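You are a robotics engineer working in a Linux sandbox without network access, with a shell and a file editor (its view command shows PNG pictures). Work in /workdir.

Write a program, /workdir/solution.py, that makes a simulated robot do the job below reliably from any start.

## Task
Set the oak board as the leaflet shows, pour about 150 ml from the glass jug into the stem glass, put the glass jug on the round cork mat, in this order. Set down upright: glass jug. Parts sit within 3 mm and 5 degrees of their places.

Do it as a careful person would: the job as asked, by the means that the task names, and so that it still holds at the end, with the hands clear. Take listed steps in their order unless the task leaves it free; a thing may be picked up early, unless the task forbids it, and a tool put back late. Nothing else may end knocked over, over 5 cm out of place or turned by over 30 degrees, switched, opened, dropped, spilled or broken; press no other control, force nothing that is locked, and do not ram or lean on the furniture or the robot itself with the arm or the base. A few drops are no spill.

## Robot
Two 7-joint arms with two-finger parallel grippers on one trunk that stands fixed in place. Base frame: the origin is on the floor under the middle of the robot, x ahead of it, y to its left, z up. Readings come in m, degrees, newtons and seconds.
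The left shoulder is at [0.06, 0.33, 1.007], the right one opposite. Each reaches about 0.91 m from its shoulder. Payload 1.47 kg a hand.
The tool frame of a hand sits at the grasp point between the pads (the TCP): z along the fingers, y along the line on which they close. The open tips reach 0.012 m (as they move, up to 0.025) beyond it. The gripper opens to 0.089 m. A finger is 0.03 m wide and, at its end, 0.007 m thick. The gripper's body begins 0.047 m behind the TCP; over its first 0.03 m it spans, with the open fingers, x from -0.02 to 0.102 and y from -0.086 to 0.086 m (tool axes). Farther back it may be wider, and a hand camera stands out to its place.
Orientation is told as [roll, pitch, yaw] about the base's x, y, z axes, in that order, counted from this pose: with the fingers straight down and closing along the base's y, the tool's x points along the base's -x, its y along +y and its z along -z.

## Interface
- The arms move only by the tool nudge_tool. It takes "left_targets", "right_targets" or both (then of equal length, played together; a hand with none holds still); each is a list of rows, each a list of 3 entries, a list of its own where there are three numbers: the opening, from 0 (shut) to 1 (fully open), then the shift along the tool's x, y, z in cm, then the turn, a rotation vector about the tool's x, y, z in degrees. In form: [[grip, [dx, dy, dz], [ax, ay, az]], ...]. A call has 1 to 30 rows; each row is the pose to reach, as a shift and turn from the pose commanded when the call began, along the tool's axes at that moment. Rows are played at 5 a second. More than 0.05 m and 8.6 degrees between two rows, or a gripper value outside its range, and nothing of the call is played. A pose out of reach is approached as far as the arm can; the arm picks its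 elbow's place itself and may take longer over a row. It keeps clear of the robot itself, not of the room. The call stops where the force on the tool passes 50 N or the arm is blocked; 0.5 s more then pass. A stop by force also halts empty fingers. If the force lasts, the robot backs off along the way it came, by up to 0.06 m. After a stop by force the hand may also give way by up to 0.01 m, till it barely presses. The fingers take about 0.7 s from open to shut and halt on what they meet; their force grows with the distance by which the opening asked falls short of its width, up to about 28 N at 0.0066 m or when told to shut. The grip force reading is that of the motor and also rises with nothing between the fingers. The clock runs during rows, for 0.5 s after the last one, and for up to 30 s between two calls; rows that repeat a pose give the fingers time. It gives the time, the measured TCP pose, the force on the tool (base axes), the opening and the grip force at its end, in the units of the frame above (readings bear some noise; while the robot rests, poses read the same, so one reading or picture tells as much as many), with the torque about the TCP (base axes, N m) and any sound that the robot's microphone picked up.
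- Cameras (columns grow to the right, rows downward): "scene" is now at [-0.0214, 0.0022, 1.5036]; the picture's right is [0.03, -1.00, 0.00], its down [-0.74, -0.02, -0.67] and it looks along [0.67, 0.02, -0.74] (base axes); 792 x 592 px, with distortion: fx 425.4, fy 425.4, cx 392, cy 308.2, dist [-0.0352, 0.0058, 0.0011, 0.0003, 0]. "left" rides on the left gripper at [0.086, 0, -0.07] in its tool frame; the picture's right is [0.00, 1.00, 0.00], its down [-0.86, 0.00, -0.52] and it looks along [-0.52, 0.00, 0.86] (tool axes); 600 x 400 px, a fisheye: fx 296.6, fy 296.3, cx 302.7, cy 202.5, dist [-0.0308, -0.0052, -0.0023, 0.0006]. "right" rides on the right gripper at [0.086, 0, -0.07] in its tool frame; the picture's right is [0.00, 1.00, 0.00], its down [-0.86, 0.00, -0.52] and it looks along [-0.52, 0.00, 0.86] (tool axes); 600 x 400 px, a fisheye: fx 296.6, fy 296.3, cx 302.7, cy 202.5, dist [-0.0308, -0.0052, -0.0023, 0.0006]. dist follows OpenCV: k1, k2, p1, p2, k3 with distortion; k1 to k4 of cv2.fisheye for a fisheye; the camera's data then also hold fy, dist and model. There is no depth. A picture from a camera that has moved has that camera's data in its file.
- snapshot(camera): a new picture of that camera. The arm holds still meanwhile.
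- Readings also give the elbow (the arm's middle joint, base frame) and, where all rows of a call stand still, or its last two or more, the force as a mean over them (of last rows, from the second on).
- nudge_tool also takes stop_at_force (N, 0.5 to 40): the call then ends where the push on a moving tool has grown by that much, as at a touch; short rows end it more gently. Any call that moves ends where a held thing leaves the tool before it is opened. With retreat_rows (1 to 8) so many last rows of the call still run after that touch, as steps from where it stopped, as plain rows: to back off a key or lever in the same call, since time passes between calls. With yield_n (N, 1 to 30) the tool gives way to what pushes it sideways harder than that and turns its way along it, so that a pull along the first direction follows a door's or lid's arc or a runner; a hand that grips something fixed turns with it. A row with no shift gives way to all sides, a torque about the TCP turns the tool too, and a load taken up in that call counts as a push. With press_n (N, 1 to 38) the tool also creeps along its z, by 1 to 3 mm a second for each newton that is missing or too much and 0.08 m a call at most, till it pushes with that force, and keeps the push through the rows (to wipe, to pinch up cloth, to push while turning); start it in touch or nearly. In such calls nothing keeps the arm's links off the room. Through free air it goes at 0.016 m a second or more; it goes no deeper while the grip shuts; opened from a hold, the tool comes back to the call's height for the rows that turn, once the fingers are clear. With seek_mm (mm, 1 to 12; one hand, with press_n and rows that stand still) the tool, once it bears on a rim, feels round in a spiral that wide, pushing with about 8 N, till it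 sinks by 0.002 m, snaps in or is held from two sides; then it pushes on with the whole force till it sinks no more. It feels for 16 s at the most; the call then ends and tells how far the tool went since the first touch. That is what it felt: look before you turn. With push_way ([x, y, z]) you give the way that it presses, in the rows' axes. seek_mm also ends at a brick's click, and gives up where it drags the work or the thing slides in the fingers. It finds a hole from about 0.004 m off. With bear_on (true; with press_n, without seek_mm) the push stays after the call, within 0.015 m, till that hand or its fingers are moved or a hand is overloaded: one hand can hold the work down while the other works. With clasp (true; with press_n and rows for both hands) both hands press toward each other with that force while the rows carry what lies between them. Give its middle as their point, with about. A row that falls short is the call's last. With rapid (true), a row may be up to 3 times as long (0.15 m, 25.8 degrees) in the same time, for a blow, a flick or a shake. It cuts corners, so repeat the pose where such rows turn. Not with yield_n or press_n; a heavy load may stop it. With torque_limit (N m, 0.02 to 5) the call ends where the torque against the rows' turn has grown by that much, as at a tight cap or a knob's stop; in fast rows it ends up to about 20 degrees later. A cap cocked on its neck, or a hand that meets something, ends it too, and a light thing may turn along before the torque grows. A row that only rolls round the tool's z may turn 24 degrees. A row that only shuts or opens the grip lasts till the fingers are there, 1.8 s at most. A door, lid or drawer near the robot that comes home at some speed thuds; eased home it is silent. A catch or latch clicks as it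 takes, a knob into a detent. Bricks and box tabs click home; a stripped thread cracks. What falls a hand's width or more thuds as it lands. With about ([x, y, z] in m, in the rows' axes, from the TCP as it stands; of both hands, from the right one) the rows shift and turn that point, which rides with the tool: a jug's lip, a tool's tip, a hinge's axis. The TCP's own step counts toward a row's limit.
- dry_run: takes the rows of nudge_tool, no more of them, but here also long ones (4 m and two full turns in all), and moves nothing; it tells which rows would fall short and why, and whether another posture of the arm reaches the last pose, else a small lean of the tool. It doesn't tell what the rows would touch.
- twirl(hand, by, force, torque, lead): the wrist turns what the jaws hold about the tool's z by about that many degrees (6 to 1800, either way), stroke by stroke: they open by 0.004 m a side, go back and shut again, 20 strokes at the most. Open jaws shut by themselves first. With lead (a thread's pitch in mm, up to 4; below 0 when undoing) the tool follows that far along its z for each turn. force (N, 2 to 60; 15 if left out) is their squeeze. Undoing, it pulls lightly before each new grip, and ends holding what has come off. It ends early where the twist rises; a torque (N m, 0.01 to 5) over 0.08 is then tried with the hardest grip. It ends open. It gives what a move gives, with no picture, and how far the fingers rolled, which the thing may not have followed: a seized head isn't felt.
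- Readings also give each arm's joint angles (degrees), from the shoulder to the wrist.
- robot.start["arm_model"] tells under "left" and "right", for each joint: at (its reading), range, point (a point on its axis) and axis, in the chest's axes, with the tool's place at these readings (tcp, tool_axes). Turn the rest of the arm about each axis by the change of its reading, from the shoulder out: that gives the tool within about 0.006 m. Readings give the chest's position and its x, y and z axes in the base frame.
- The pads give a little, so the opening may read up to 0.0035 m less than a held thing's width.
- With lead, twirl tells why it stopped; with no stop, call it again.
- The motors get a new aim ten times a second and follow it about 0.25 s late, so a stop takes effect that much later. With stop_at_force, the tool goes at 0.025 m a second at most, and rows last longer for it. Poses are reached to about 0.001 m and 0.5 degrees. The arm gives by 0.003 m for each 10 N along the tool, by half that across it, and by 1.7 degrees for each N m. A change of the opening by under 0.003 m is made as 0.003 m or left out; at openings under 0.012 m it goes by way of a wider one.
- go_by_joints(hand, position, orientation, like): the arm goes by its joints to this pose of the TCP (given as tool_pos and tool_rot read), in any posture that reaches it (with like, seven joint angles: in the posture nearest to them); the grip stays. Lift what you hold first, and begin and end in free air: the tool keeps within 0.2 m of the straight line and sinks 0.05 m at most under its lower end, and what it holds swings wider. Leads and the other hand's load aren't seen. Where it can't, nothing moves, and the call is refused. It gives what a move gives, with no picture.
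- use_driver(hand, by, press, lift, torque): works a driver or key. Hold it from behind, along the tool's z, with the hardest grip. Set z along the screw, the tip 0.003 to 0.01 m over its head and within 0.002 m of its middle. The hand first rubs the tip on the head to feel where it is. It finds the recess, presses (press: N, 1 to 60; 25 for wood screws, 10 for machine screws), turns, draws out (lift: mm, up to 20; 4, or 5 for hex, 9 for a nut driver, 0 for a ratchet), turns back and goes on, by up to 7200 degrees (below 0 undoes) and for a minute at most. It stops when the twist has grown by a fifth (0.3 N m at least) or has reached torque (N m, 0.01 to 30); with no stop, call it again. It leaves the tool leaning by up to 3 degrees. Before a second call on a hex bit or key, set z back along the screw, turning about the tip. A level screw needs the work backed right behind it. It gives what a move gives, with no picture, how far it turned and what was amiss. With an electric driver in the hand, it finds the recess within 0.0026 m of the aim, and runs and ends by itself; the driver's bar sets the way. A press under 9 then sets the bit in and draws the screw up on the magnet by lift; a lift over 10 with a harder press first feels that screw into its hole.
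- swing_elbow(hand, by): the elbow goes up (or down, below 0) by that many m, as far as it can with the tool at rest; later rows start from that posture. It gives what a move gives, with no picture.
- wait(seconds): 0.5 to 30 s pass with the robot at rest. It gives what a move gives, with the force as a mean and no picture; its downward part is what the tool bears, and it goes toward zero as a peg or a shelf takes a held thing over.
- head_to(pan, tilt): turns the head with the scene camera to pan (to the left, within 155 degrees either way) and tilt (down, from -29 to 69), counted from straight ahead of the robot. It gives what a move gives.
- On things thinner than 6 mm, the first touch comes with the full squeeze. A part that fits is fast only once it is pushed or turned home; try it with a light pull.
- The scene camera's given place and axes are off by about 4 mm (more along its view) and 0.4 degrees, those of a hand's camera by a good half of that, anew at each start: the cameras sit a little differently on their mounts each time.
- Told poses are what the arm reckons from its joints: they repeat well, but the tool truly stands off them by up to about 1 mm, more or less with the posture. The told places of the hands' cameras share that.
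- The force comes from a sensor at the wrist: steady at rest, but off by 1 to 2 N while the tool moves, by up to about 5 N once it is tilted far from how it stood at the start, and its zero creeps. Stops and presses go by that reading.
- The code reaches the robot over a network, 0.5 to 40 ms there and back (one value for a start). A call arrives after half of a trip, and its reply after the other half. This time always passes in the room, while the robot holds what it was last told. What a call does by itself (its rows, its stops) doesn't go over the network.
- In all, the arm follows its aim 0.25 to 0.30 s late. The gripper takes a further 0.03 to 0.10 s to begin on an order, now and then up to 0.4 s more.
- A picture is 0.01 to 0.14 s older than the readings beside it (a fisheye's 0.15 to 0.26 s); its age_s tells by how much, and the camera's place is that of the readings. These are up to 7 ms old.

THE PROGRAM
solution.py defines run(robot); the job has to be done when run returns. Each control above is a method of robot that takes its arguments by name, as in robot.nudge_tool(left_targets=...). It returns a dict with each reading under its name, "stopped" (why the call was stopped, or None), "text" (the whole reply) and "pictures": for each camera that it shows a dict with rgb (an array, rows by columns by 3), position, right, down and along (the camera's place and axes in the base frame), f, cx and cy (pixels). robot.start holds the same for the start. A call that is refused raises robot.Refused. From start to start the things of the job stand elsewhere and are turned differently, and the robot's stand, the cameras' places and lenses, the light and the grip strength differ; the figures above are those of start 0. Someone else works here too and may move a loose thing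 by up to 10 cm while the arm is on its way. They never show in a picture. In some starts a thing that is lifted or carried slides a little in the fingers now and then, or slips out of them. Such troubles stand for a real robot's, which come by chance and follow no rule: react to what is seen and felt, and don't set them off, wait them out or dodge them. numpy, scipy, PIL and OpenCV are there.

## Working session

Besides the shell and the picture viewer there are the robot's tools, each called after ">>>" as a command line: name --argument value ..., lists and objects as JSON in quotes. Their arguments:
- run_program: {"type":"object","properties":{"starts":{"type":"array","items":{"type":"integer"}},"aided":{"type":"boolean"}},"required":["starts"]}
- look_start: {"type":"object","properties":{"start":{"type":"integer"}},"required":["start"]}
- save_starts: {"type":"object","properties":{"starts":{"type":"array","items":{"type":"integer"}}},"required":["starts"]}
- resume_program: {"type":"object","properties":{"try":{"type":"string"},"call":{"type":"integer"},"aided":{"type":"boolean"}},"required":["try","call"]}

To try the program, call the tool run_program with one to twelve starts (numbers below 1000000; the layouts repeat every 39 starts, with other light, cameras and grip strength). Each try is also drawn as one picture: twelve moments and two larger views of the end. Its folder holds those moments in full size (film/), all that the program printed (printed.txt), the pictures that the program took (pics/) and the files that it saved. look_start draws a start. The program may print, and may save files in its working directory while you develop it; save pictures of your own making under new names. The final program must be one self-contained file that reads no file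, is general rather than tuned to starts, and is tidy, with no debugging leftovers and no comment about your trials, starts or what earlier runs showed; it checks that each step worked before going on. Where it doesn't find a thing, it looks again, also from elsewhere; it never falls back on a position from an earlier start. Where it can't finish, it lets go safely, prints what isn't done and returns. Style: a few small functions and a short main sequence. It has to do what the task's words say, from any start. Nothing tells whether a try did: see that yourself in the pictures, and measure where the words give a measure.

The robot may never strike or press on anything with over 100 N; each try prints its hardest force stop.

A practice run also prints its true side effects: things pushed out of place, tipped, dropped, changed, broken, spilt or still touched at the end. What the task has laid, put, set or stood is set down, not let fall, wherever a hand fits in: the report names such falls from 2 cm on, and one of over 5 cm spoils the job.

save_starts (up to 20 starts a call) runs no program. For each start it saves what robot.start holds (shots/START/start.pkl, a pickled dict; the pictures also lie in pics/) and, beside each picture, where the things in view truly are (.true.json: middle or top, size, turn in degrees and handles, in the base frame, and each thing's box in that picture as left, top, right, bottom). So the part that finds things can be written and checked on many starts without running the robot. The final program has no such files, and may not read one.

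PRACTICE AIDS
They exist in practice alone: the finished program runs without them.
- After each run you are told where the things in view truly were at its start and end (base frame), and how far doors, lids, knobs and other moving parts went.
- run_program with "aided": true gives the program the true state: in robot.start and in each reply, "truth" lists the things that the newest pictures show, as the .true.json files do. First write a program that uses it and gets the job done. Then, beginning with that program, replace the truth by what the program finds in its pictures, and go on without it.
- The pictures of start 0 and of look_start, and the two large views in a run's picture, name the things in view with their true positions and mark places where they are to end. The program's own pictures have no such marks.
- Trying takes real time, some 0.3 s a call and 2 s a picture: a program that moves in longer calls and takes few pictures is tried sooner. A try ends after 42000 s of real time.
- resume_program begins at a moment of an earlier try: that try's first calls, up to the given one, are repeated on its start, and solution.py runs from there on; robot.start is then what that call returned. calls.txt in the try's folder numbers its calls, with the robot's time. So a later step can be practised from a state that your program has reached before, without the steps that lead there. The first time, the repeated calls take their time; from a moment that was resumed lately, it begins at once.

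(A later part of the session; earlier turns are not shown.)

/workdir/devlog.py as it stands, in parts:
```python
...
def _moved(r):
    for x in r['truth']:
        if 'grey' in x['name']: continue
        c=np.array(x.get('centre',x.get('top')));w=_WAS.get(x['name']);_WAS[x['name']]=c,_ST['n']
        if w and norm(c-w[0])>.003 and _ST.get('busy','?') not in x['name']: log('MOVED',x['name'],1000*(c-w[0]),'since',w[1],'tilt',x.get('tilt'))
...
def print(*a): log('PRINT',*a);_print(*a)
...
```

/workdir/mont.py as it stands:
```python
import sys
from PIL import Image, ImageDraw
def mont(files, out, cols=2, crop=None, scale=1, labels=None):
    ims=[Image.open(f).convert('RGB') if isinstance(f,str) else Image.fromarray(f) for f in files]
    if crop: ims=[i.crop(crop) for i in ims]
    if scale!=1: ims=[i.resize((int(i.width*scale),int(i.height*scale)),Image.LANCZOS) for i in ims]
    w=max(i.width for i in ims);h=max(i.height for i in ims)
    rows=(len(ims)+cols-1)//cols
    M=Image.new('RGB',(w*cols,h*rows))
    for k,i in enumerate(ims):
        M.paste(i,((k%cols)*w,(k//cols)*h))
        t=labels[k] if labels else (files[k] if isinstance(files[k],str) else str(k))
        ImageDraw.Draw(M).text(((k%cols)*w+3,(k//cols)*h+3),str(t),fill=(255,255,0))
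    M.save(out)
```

>>> run_program --starts '[5,8]' --aided true

```text
start 5: the program ran to its end; ended at 1029 s after 969 calls; force stops 0; side effects: serve sesame is still touched; picture: runs/020_start5/film.png
truly, at the start (base frame, m): oak board middle [0.665, -0.063, 0.752], turned -88.0 degrees; stem glass middle [0.633, 0.412, 0.833], turned 43.0 degrees; jar of sesame seeds middle [0.556, -0.501, 0.79], turned 127.0 degrees; jar of hemp seeds middle [0.484, -0.471, 0.79], turned 0.0 degrees; jar of chia seeds middle [0.654, -0.333, 0.79], turned 26.0 degrees; covered dish of goji berries middle [0.574, -0.39, 0.77], turned -123.0 degrees; garnish strawberry middle [0.53, -0.268, 0.757], turned -75.0 degrees; wooden seed scoop middle [0.48, -0.371, 0.762], turned 89.0 degrees; red paper straw middle [0.699, 0.254, 0.759], turned 133.0 degrees; green paper straw middle [0.672, 0.283, 0.759], turned 133.0 degrees; glass jug middle [0.535, 0.32, 0.808], turned 133.0 degrees; round cork mat top [0.48, -0.044, 0.748], turned -88.0 degrees
truly, at the end (base frame, m): oak board middle [0.665, -0.063, 0.752], turned -88.0 degrees; stem glass middle [0.633, 0.412, 0.833], turned 43.0 degrees; jar of sesame seeds middle [0.708, -0.066, 0.806], turned 93.0 degrees; jar of hemp seeds middle [0.484, -0.471, 0.79], turned 0.0 degrees; jar of chia seeds middle [0.654, -0.333, 0.79], turned 26.0 degrees; covered dish of goji berries middle [0.574, -0.39, 0.77], turned -123.0 degrees; garnish strawberry middle [0.53, -0.268, 0.757], turned -75.0 degrees; wooden seed scoop middle [0.48, -0.371, 0.762], turned 88.0 degrees; red paper straw middle [0.699, 0.254, 0.759], turned 133.0 degrees; green paper straw middle [0.672, 0.283, 0.759], turned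 133.0 degrees; glass jug middle [0.535, 0.32, 0.808], turned 133.0 degrees; round cork mat top [0.48, -0.044, 0.748], turned -88.0 degrees; serving leaflet middle [0.892, -0.08, 0.873], turned -89.0 degrees; round cork mat middle [0.48, -0.044, 0.744], turned -88.0 degrees; dark grey board middle [0.57, -0.4, 0.749], turned -90.0 degrees; dark grey board middle [0.63, 0.327, 0.749], turned 43.0 degrees
Trouble: the sesame jar does not go down
Trouble: the sesame jar does not go down
Trouble: the sesame jar does not go down
Trouble: the sesame jar does not go down
Trouble: the sesame jar does not go down
Trouble: the sesame jar does not go down
Trouble: the sesame jar does not go down
Trouble: the sesame jar does not go down
Trouble: the sesame jar does not go down
Trouble: the sesame jar does not go down
Trouble: the sesame jar does not go down
Not done: set the sesame jar, set the hemp jar, set the chia jar, set the goji dish, set the strawberry, set the scoop, set the glass, set the red straw, set the green straw, pour 150 ml, put the jug on the cork mat

start 8: the program ran to its end; ended at 714 s after 495 calls; force stops 0; side effects: none; picture: runs/020_start8/film.png
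truly, at the start (base frame, m): oak board middle [0.698, 0.015, 0.752], turned -92.0 degrees; stem glass middle [0.632, 0.297, 0.833], turned -128.0 degrees; jar of sesame seeds middle [0.819, -0.462, 0.76], turned -87.0 degrees; jar of hemp seeds middle [0.683, -0.29, 0.79], turned -166.0 degrees; jar of chia seeds middle [0.669, -0.427, 0.79], turned -151.0 degrees; covered dish of goji berries middle [0.547, -0.462, 0.77], turned 10.0 degrees; garnish strawberry middle [0.577, -0.217, 0.757], turned -5.0 degrees; wooden seed scoop middle [0.53, -0.321, 0.762], turned 89.0 degrees; red paper straw middle [0.543, 0.444, 0.759], turned -38.0 degrees; green paper straw middle [0.575, 0.419, 0.759], turned -38.0 degrees; glass jug middle [0.716, 0.402, 0.808], turned -38.0 degrees; round cork mat top [0.522, -0.103, 0.748], turned -82.0 degrees
truly, at the end (base frame, m): oak board middle [0.698, 0.015, 0.752], turned -92.0 degrees; stem glass middle [0.632, 0.297, 0.833], turned -128.0 degrees; jar of sesame seeds middle [0.739, 0.015, 0.792], turned -67.0 degrees; jar of hemp seeds middle [0.683, -0.29, 0.79], turned -166.0 degrees; jar of chia seeds middle [0.669, -0.427, 0.79], turned -151.0 degrees; covered dish of goji berries middle [0.547, -0.462, 0.77], turned 10.0 degrees; garnish strawberry middle [0.577, -0.217, 0.757], turned -5.0 degrees; wooden seed scoop middle [0.53, -0.321, 0.762], turned 89.0 degrees; red paper straw middle [0.543, 0.444, 0.759], turned -38.0 degrees; green paper straw middle [0.575, 0.419, 0.759], turned -38.0 degrees; glass jug middle [0.716, 0.402, 0.808], turned -38.0 degrees; round cork mat top [0.522, -0.103, 0.748], turned -82.0 degrees; dark grey board middle [0.623, 0.381, 0.749], turned -128.0 degrees; dark grey board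 middle [0.62, -0.35, 0.749], turned -90.0 degrees
Trouble: the sesame jar does not go down
Trouble: the hemp jar is no longer where it was
Trouble: the hemp jar is no longer where it was
Trouble: the hemp jar is no longer where it was
Trouble: the hemp jar is no longer where it was
Trouble: the hemp jar is no longer where it was
Trouble: the hemp jar is no longer where it was
Trouble: the hemp jar is no longer where it was
Trouble: the hemp jar is no longer where it was
Trouble: the hemp jar is no longer where it was
Trouble: the hemp jar is no longer where it was
Trouble: the hemp jar is no longer where it was
Trouble: the hemp jar is no longer where it was
Not done: set the hemp jar, set the chia jar, set the goji dish, set the strawberry, set the scoop, set the glass, set the red straw, set the green straw, pour 150 ml, put the jug on the cork mat
```

```bash
cd /workdir; sed -n 14,42p runs/020_start5/log.txt | cut -c1-220; echo; grep -v "steer\|nudge" runs/020_start8/log.txt | sed -n 16,56p | cut -c1-200
```

```text
[27 32] find goji dish True score 0.84 share 0.53 err [0.6 1.7 1.1] tilt 1.9/0 2.0s
[27 32] find strawberry True score 0.54 share 0.61 err [ 1.8 -0.4 -6.9] tilt 144.8/28 2.1s
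[27 32] find scoop True score 0.81 share 0.81 err [ 0.7  0.5 -1.1] tilt 95.3/95 2.9s
[27 32] find glass True score 0.62 share 0.67 err [-0.5  0.6 -0.8] tilt 0.3/0 1.6s
[27 32] find red straw True score 0.68 share 0.54 err [ 1.  -0.8 -2.4] tilt 89.9/90 4.4s
[27 32] find green straw True score 0.62 share 0.38 err [ 0.3 -0.4 -2. ] tilt 90.2/90 4.2s
[37 76] follow sesame jar True score 0.53 share 0.35 err [-0.1  0.   0.2] tilt 0.4/0 0.1s
[37 76] not seated sesame jar
[37 76] plan sesame jar cost 1.22 right 0.04 pitch 75 camup 0.3 z 0.066 [-21.  -1.   2. 128.  -0.  39.   0.] 0.7s
[42 87] follow sesame jar True score 0.27 share 0.43 err [0.2 0.6 0.3] tilt 0.0/0 0.0s
[44 92] closed 39.5 F 27.8
[47 97] hold [-7.3  1.8 -0.9] [ 1.6  5.9 -0. ] sh 0.26 w 39.5 F 27.6 err [-2.6  1.5 -1. ] tilt 6.3/0
[51 104] MOVED round cork mat [ 0.  0. -4.] since 51 tilt 0
[51 104] hold [-3.3  0.9 -0. ] [ 0.7  2.6 -0. ] sh 0.32 w 39.5 F 28.1 err [-2.7 -2.9 -1.5] tilt 2.9/6
[51 104] refit [ 0.9 -0.  -0.2] [ 0. -0. -0.] 0.83
[53 106] MOVED round cork mat [0. 0. 4.] since 51 tilt None
[53 106] MOVED round cork mat [ 0.  0. -4.] since 53 tilt 0
[53 106] hold [-0.2 -0.2  0.1] [-0.1  0.1 -0. ] sh 0.34 w 39.5 F 27.8 err [-3.3 -3.3 -2.1] tilt 0.2/9
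[53 106] refit [ 0.1 -0.2 -0. ] [ 0.  -0.   0.1] 0.81
[56 109] steer off [-0.8  0.6  0.6] [0.07, 0.12, -0.65]
[57 111]   nudge_tool {'stop_at_force': 3} stopped in row 6 (right hand): the force on the tool changed by as much as was asked; the commanded pose now lies on the row's line, as far along as the tool got |  
[58 112] steer off [ 0.5 -0.5  3.4] [-0.08, 0.02, 0.74]
[59 112] MOVED round cork mat [0. 0. 4.] since 53 tilt None
[59 112] MOVED round cork mat [ 0.  0. -4.] since 59 tilt 0
[59 112] hold [-0.3  0.2  0.1] [0.  0.3 0. ] sh 0.34 w 39.5 F 27.5 err [-3.6 -3.7 -1.6] tilt 0.0/9
[61 115] steer off [-1.   0.2 -0.5] [0.03, 0.08, -0.82]
[62 116]   nudge_tool {'stop_at_force': 3} stopped in row 6 (right hand): the force on the tool changed by as much as was asked; the commanded pose now lies on the row's line, as far along as the tool got |  
[63 118] steer off [-0.1  0.6  3.6] [-0.22, 0.04, 0.69]
[64 118] MOVED round cork mat [0. 0. 4.] since 59 tilt None

[29 36] find scoop True score 0.82 share 0.85 err [0.5 0.6 0. ] tilt 94.1/95 3.0s
[29 36] find glass True score 0.52 share 0.48 err [ 0.7 -0.4  0.1] tilt 0.5/0 1.6s
[29 36] find red straw True score 0.76 share 0.50 err [ 0.9  0.  -1.1] tilt 90.3/90 4.2s
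[29 36] find green straw True score 0.71 share 0.37 err [ 0.1 -0.  -1.1] tilt 90.5/90 4.1s
[33 70] MOVED round cork mat [ 0.  0. -4.] since 33 tilt 0
[37 75] MOVED round cork mat [0. 0. 4.] since 33 tilt None
[41 80] MOVED round cork mat [ 0.  0. -4.] since 41 tilt 0
[41 80] follow sesame jar True score 0.65 share 0.47 err [ 0.8  1.6 -0.5] tilt 90.2/90 0.1s
[41 80] not seated sesame jar
[41 80] plan sesame jar cost 1.31 right 0.04 pitch 15 camup 1.0 z 0.066 [  36.   -6.   -8.  142.   -6.   23. -125.] 0.3s
[41 80] plan sesame jar cost 1.26 right 0.04 pitch -15 camup 1.0 z 0.046 [ -9.  51.   7.  58. -21.  55.  -2.] 0.2s
[46 90] MOVED round cork mat [0. 0. 4.] since 41 tilt None
[46 90] follow sesame jar True score 0.55 share 0.43 err [ 0.3  1.3 -0.5] tilt 90.2/90 0.0s
[48 95] closed 39.2 F 24.9
[51 100] hold [ 0.6 -0.4 -0.4] [-0.3 -0.8 -0. ] sh 0.30 w 39.2 F 25.5 err [-0.1  0.3  0.4] tilt 90.0/90
[55 108] MOVED round cork mat [ 0.  0. -4.] since 55 tilt 0
[55 108] hold [0.6 0.2 0.6] [0.2 0.  0. ] sh 0.30 w 39.2 F 24.8 err [-0.7  0.8 -0.3] tilt 90.4/91
[57 110] MOVED round cork mat [0. 0. 4.] since 55 tilt None
[57 110] MOVED round cork mat [ 0.  0. -4.] since 57 tilt 0
[57 110] hold [ 0.1  0.1 -0.1] [0.1 0.1 0. ] sh 0.33 w 39.2 F 24.4 err [-1.3 -0.2 -1. ] tilt 89.8/90
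[63 116] MOVED round cork mat [0. 0. 4.] since 57 tilt None
[63 116] MOVED round cork mat [ 0.  0. -4.] since 63 tilt 0
[63 116] hold [ 0.  0. -0.] [ 0.1  0.  -0. ] sh 0.34 w 39.2 F 24.7 err [-0.8  0.2 -0.4] tilt 89.9/90
[71 129] MOVED round cork mat [0. 0. 4.] since 63 tilt None
[71 129] MOVED round cork mat [ 0.  0. -4.] since 71 tilt 0
[74 132] MOVED round cork mat [0. 0. 4.] since 71 tilt None
[74 132] MOVED round cork mat [ 0.  0. -4.] since 74 tilt 0
[77 136] MOVED round cork mat [0. 0. 4.] since 74 tilt None
[77 136] MOVED round cork mat [ 0.  0. -4.] since 77 tilt 0
[77 136] follow sesame jar True score 0.68 share 0.45 err [-1.2  0.7 -0.3] tilt 90.1/90 0.0s
[77 136] not seated sesame jar
[77 136] plan sesame jar cost 1.31 right 0.04 pitch 15 camup 1.0 z 0.066 [  36.   -6.   -8.  142.   -7.   23. -123.] 0.3s
[82 144] MOVED round cork mat [0. 0. 4.] since 77 tilt None
[82 144] MOVED round cork mat [ 0.  0. -4.] since 82 tilt 0
[82 144] follow sesame jar True score 0.55 share 0.43 err [-1.   0.6 -0.3] tilt 90.1/90 0.0s
[84 149] closed 39.6 F 24.9
[87 154] MOVED round cork mat [0. 0. 4.] since 82 tilt None
[87 154] MOVED round cork mat [ 0.  0. -4.] since 87 tilt 0
[87 154] hold [ 0.1 -0.7 -0.1] [-0.6 -0.5 -0. ] sh 0.36 w 39.6 F 24.5 err [-0.6  1.1 -0.3] tilt 89.5/90
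[87 154] REFUSED go_by_joints it found no way there; nothing moved
[92 164] MOVED round cork mat [0. 0. 4.] since 87 tilt None
```

```bash
cd /workdir && sed -i "s/if 'grey' in x\['name'\]: continue/if 'grey' in x['name'] or 'top' in x: continue/" devlog.py; python3 show.py 020_start5 full 42 47 51:sesame 53:sesame 59 && cp v/a.png v/b.png; grep -v "steer\|nudge\|MOVED round" runs/020_start8/log.txt | sed -n 37,70p | cut -c1-160
```

```text
[100 172] hold [-1.9  1.5 -0.1] [1.  1.3 0. ] sh 0.36 w 39.6 F 24.5 err [-2.4  0.1  0.1] tilt 1.6/1
[105 177] hold [-1.1  0.8 -0.2] [0.7 0.8 0. ] sh 0.36 w 39.2 F 24.5 err [-3.7 -1.1 -0.7] tilt 2.6/1
[110 182] hold [-0.4  0.1  0.1] [0.  0.2 0. ] sh 0.38 w 39.2 F 25.0 err [-3.  -0.7  0.1] tilt 2.8/1
[115 187] hold [0.  0.  0.2] [-0.1  0.   0. ] sh 0.36 w 39.2 F 25.0 err [-3.7 -0.4 -0.3] tilt 2.8/1
[120 192] hold [-0.  -0.   0.2] [-0.1 -0.  -0. ] sh 0.35 w 39.2 F 25.1 err [-3.6 -0.3 -0.3] tilt 2.7/1
[125 198] hold [0.  0.2 0.3] [ 0. -0.  0.] sh 0.37 w 39.2 F 24.5 err [-3.1 -0.6 -0.2] tilt 2.7/1
[130 202] hold [-0.1 -0.1  0.2] [-0.1 -0.1 -0. ] sh 0.38 w 39.2 F 25.0 err [-3.4 -0.4  0.1] tilt 2.6/1
[135 207] hold [-0.   0.1  0.2] [-0.  0.  0.] sh 0.36 w 39.2 F 25.2 err [-3.4 -0.2  0.2] tilt 2.6/1
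[140 212] hold [ 0.  -0.   0.2] [-0.1 -0.1 -0. ] sh 0.39 w 39.2 F 24.0 err [-3.5 -0.7  1.2] tilt 2.5/1
[145 217] hold [-0.   0.1  0.3] [-0.  0.  0.] sh 0.42 w 39.2 F 24.8 err [-3.4 -0.1  0.9] tilt 2.5/1
[150 221] hold [-0.  -0.   0.3] [-0.1 -0.1 -0. ] sh 0.38 w 39.2 F 25.3 err [-3.6 -0.   1.2] tilt 2.3/1
[155 226] hold [-0.1 -0.   0.1] [-0.1 -0.  -0. ] sh 0.39 w 39.2 F 25.1 err [-4.  -0.9  1.4] tilt 2.2/1
[160 231] hold [-0.  0.  0.] [ 0.1  0.  -0. ] sh 0.41 w 39.2 F 25.5 err [-4.1 -0.6  2.2] tilt 2.3/1
[165 235] hold [-0.   0.   0.1] [-0. -0. -0.] sh 0.39 w 39.2 F 24.7 err [-4.4 -0.9  1.3] tilt 2.2/1
[170 240] hold [ 0.1  0.  -0.1] [0. 0. 0.] sh 0.39 w 39.2 F 25.2 err [-4.1 -0.   1.3] tilt 2.1/1
[170 240] PRINT Trouble: the sesame jar does not go down
[172 243] REFUSED go_by_joints it found no way there; nothing moved
[178 253] hold [-0.3 -0.1 -0.3] [-0.4 -0.3 -0. ] sh 0.25 w 39.2 F 24.8 err [-1.6  1.8  3.4] tilt 89.4/87
[180 256] hold [ 2.1 -2.3  0.4] [-1.5 -1.6 -0.1] sh 0.31 w 39.2 F 25.2 err [-1.5  2.2  1.3] tilt 88.0/88
[186 262] hold [ 1.8 -1.4  0.1] [-1.7 -2.1 -0.1] sh 0.28 w 39.2 F 24.5 err [-1.9  2.3  1.2] tilt 87.4/90
[201 283] follow sesame jar True score 0.68 share 0.48 err [-1.5  1.  -0.3] tilt 89.8/90 0.1s
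[201 283] not seated sesame jar
[201 283] plan sesame jar cost 1.31 right 0.04 pitch 15 camup 1.0 z 0.066 [  35.   -6.   -7.  142.   -8.   24. -120.] 0.3s
[207 292] follow sesame jar True score 0.55 share 0.42 err [-1.4  1.1 -0.3] tilt 89.8/90 0.0s
[209 297] closed 39.2 F 24.8
[212 302] hold [-0.4 -0.8 -0.1] [-0.6 -0.2 -0. ] sh 0.34 w 39.2 F 24.6 err [-1.1  1.6  1. ] tilt 88.9/90
[212 302] REFUSED go_by_joints it found no way there; nothing moved
[217 312] hold [-0.3  0.4 -0.3] [ 0.2  0.1 -0. ] sh 0.34 w 39.2 F 25.0 err [-1.2 -0.4  1.2] tilt 0.3/1
[217 312] refit [-0.   0.2  0.1] [ 0.  -0.   0.1] 0.87
[219 314] hold [-0.   0.2 -0.5] [0.2 0.2 0. ] sh 0.34 w 39.2 F 25.0 err [-0.6 -0.3  0.5] tilt 0.1/0
[219 314] refit [ 0.2  0.1 -0.1] [-0. -0.  0.] 0.91
[225 321] hold [-0.2  0.3 -0.3] [0.2 0.2 0. ] sh 0.37 w 39.2 F 24.3 err [-1.5 -0.  -0.7] tilt 0.3/1
[244 352] follow sesame jar True score 0.44 share 0.43 err [-0.1 -1.8  0.3] tilt 1.1/0 0.1s
[244 352] SEATS sesame jar [-0.9  0.7 -0.2] [   0.1    0.1 -120. ] err [-1.3 -0.6  0.7] tilt 0.1/0
```

View /workdir/v/b.png

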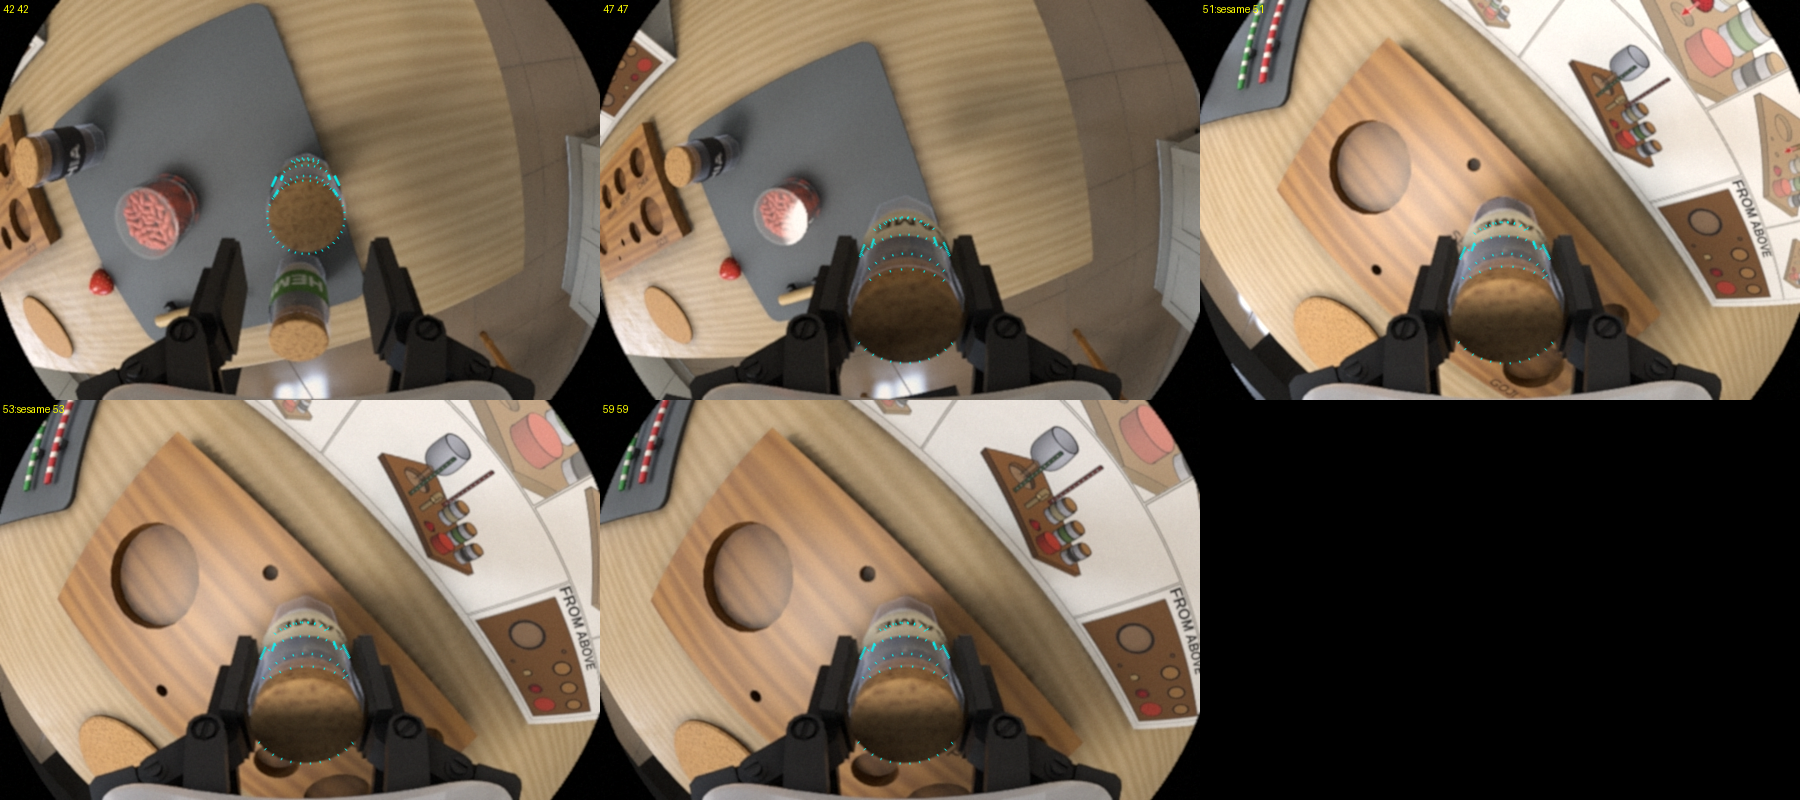

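```bash
cd /workdir; grep "follow hemp\|plan hemp" runs/020_start8/log.txt | head -6 | cut -c1-160; n=$(grep "follow hemp jar False" runs/020_start8/log.txt | head -1 | sed 's/\[\([0-9]*\) .*/\1/'); python3 show.py 020_start8 x3 $n 244
```

```text
[258 374] follow hemp jar True score 0.60 share 0.43 err [0.1 0.8 0.5] tilt 0.3/0 0.1s
[258 374] plan hemp jar cost 1.23 right 0.04 pitch 60 camup 0.5 z 0.065 [ -5.   8.   8. 125.  -7.  17.   8.] 0.6s
[264 384] follow hemp jar False score -0.00 share 0.75 err [0.1 1.  0.7] tilt 0.0/0 0.0s
[279 405] follow hemp jar True score 0.60 share 0.39 err [0.6 1.2 0.4] tilt 0.8/0 0.0s
[279 405] plan hemp jar cost 1.23 right 0.04 pitch 60 camup 0.5 z 0.065 [ -5.   9.   8. 125.  -7.  17.   8.] 0.5s
[284 414] follow hemp jar False score -0.00 share 0.75 err [0.3 1.  0.2] tilt 0.0/0 0.0s
```

View /workdir/v/a.png

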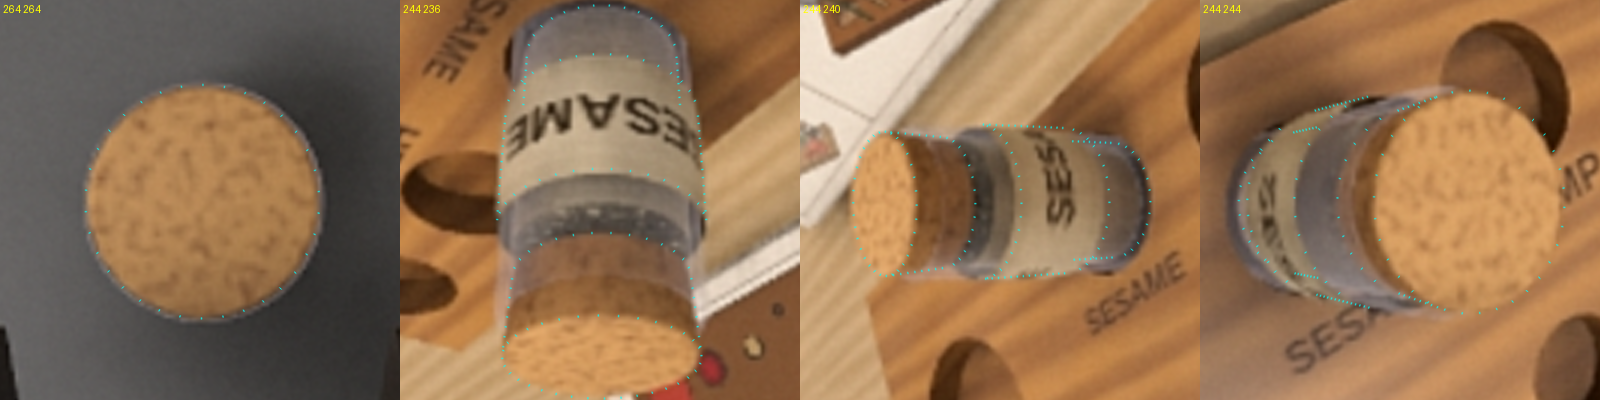

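```bash
cd /workdir && for r in 020_start5 020_start8; do grep "steer off" runs/$r/log.txt | sed 's/.*off \[\([^]]*\)\].*/\1/' | python3 -c "
import sys,numpy as np
np.set_printoptions(precision=2,suppress=True,linewidth=200)
A=np.array([[float(x) for x in l.split()] for l in sys.stdin]);A=A[:len(A)//30*30].reshape(-1,15,2,3)
for B in A[:4]: print('first',B[0].ravel(),'up',B[1:,0].mean(0),B[1:,0].std(0),'down',B[1:,1].mean(0),B[1:,1].std(0),'corr',[round(np.corrcoef(B[1:,0,i],B[1:,1,i])[0,1],2) for i in range(2)])
"; done; grep "steer\|nudge" runs/020_start8/log.txt | tail -12 | cut -c1-120; sed -n 54,62p runs/020_start5/calls.txt | cut -c1-200
```

```text
first [-0.8  0.6  0.6  0.5 -0.5  3.4] up [-0.01 -0.07 -0.22] [0.38 0.25 0.2 ] down [-0.04  0.05  3.82] [0.22 0.28 0.25] corr [np.float64(0.24), np.float64(0.4)]
first [-0.4 -0.  -0.   0.5  0.3  4.1] up [ 0.1   0.09 -0.01] [0.36 0.51 0.32] down [-0.06 -0.01  4.05] [0.27 0.36 0.13] corr [np.float64(-0.27), np.float64(-0.37)]
first [-0.6  0.2 -0.3 -0.1  0.1  4.4] up [-0.13  0.1  -0.21] [0.35 0.39 0.2 ] down [0.07 0.02 4.64] [0.3  0.25 0.29] corr [np.float64(0.41), np.float64(0.15)]
first [-0.5  0.1  0.8 -0.4 -0.1  5.4] up [-0.19  0.05 -0.16] [0.32 0.39 0.21] down [0.12 0.03 5.5 ] [0.26 0.31 0.23] corr [np.float64(-0.05), np.float64(0.27)]
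first [-0.1  1.1 -0.3  0.1 -0.2  0.6] up [0.02 0.08 5.24] [0.39 0.34 0.89] down [-0.03 -0.19 -0.21] [0.35 0.41 0.4 ] corr [np.float64(-0.37), np.float64(-0.6)]
[164 235] steer off [-0.1 -0.4  6.5] [0.65, 0.19, 0.23]
[167 237] steer off [0.5 0.1 0.1] [0.64, 0.2, -1.33]
[168 239]   nudge_tool {'stop_at_force': 3} stopped in row 5 (right hand): the force on the tool changed by as much as w
[169 240] steer off [0.8 0.3 6.7] [0.71, 0.26, 0.23]
[183 259] steer off [ 0.  -0.4 -0.1] [0.19, -0.34, -1.27]
[185 262] steer off [ 0.3 -0.2  0.8] [0.25, -0.45, -1.45]
[187 264]   nudge_tool {'stop_at_force': 3} stopped in row 7 (right hand): the force on the tool changed by as much as w
[188 265] steer off [-0.1 -0.3  1.5] [0.66, -0.28, -0.16]
[222 318] steer off [-0.2 -0.3  0.5] [0.34, -0.06, -1.25]
[224 321] steer off [ 0.1 -0.3 -0.1] [0.65, 0.29, -1.23]
[226 323]   nudge_tool {'stop_at_force': 3} stopped in row 8 (right hand): the force on the tool changed by as much as w
[227 324] steer off [ 0.1 -0.1  2. ] [0.43, 0.35, 0.21]
54 107.1 s nudge_tool
55 108.1 s nudge_tool
56 109.1 s wait
57 111.0 s nudge_tool
58 112.0 s wait
59 112.0 s snapshot
60 113.5 s nudge_tool
61 114.6 s wait
62 116.5 s nudge_tool
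```

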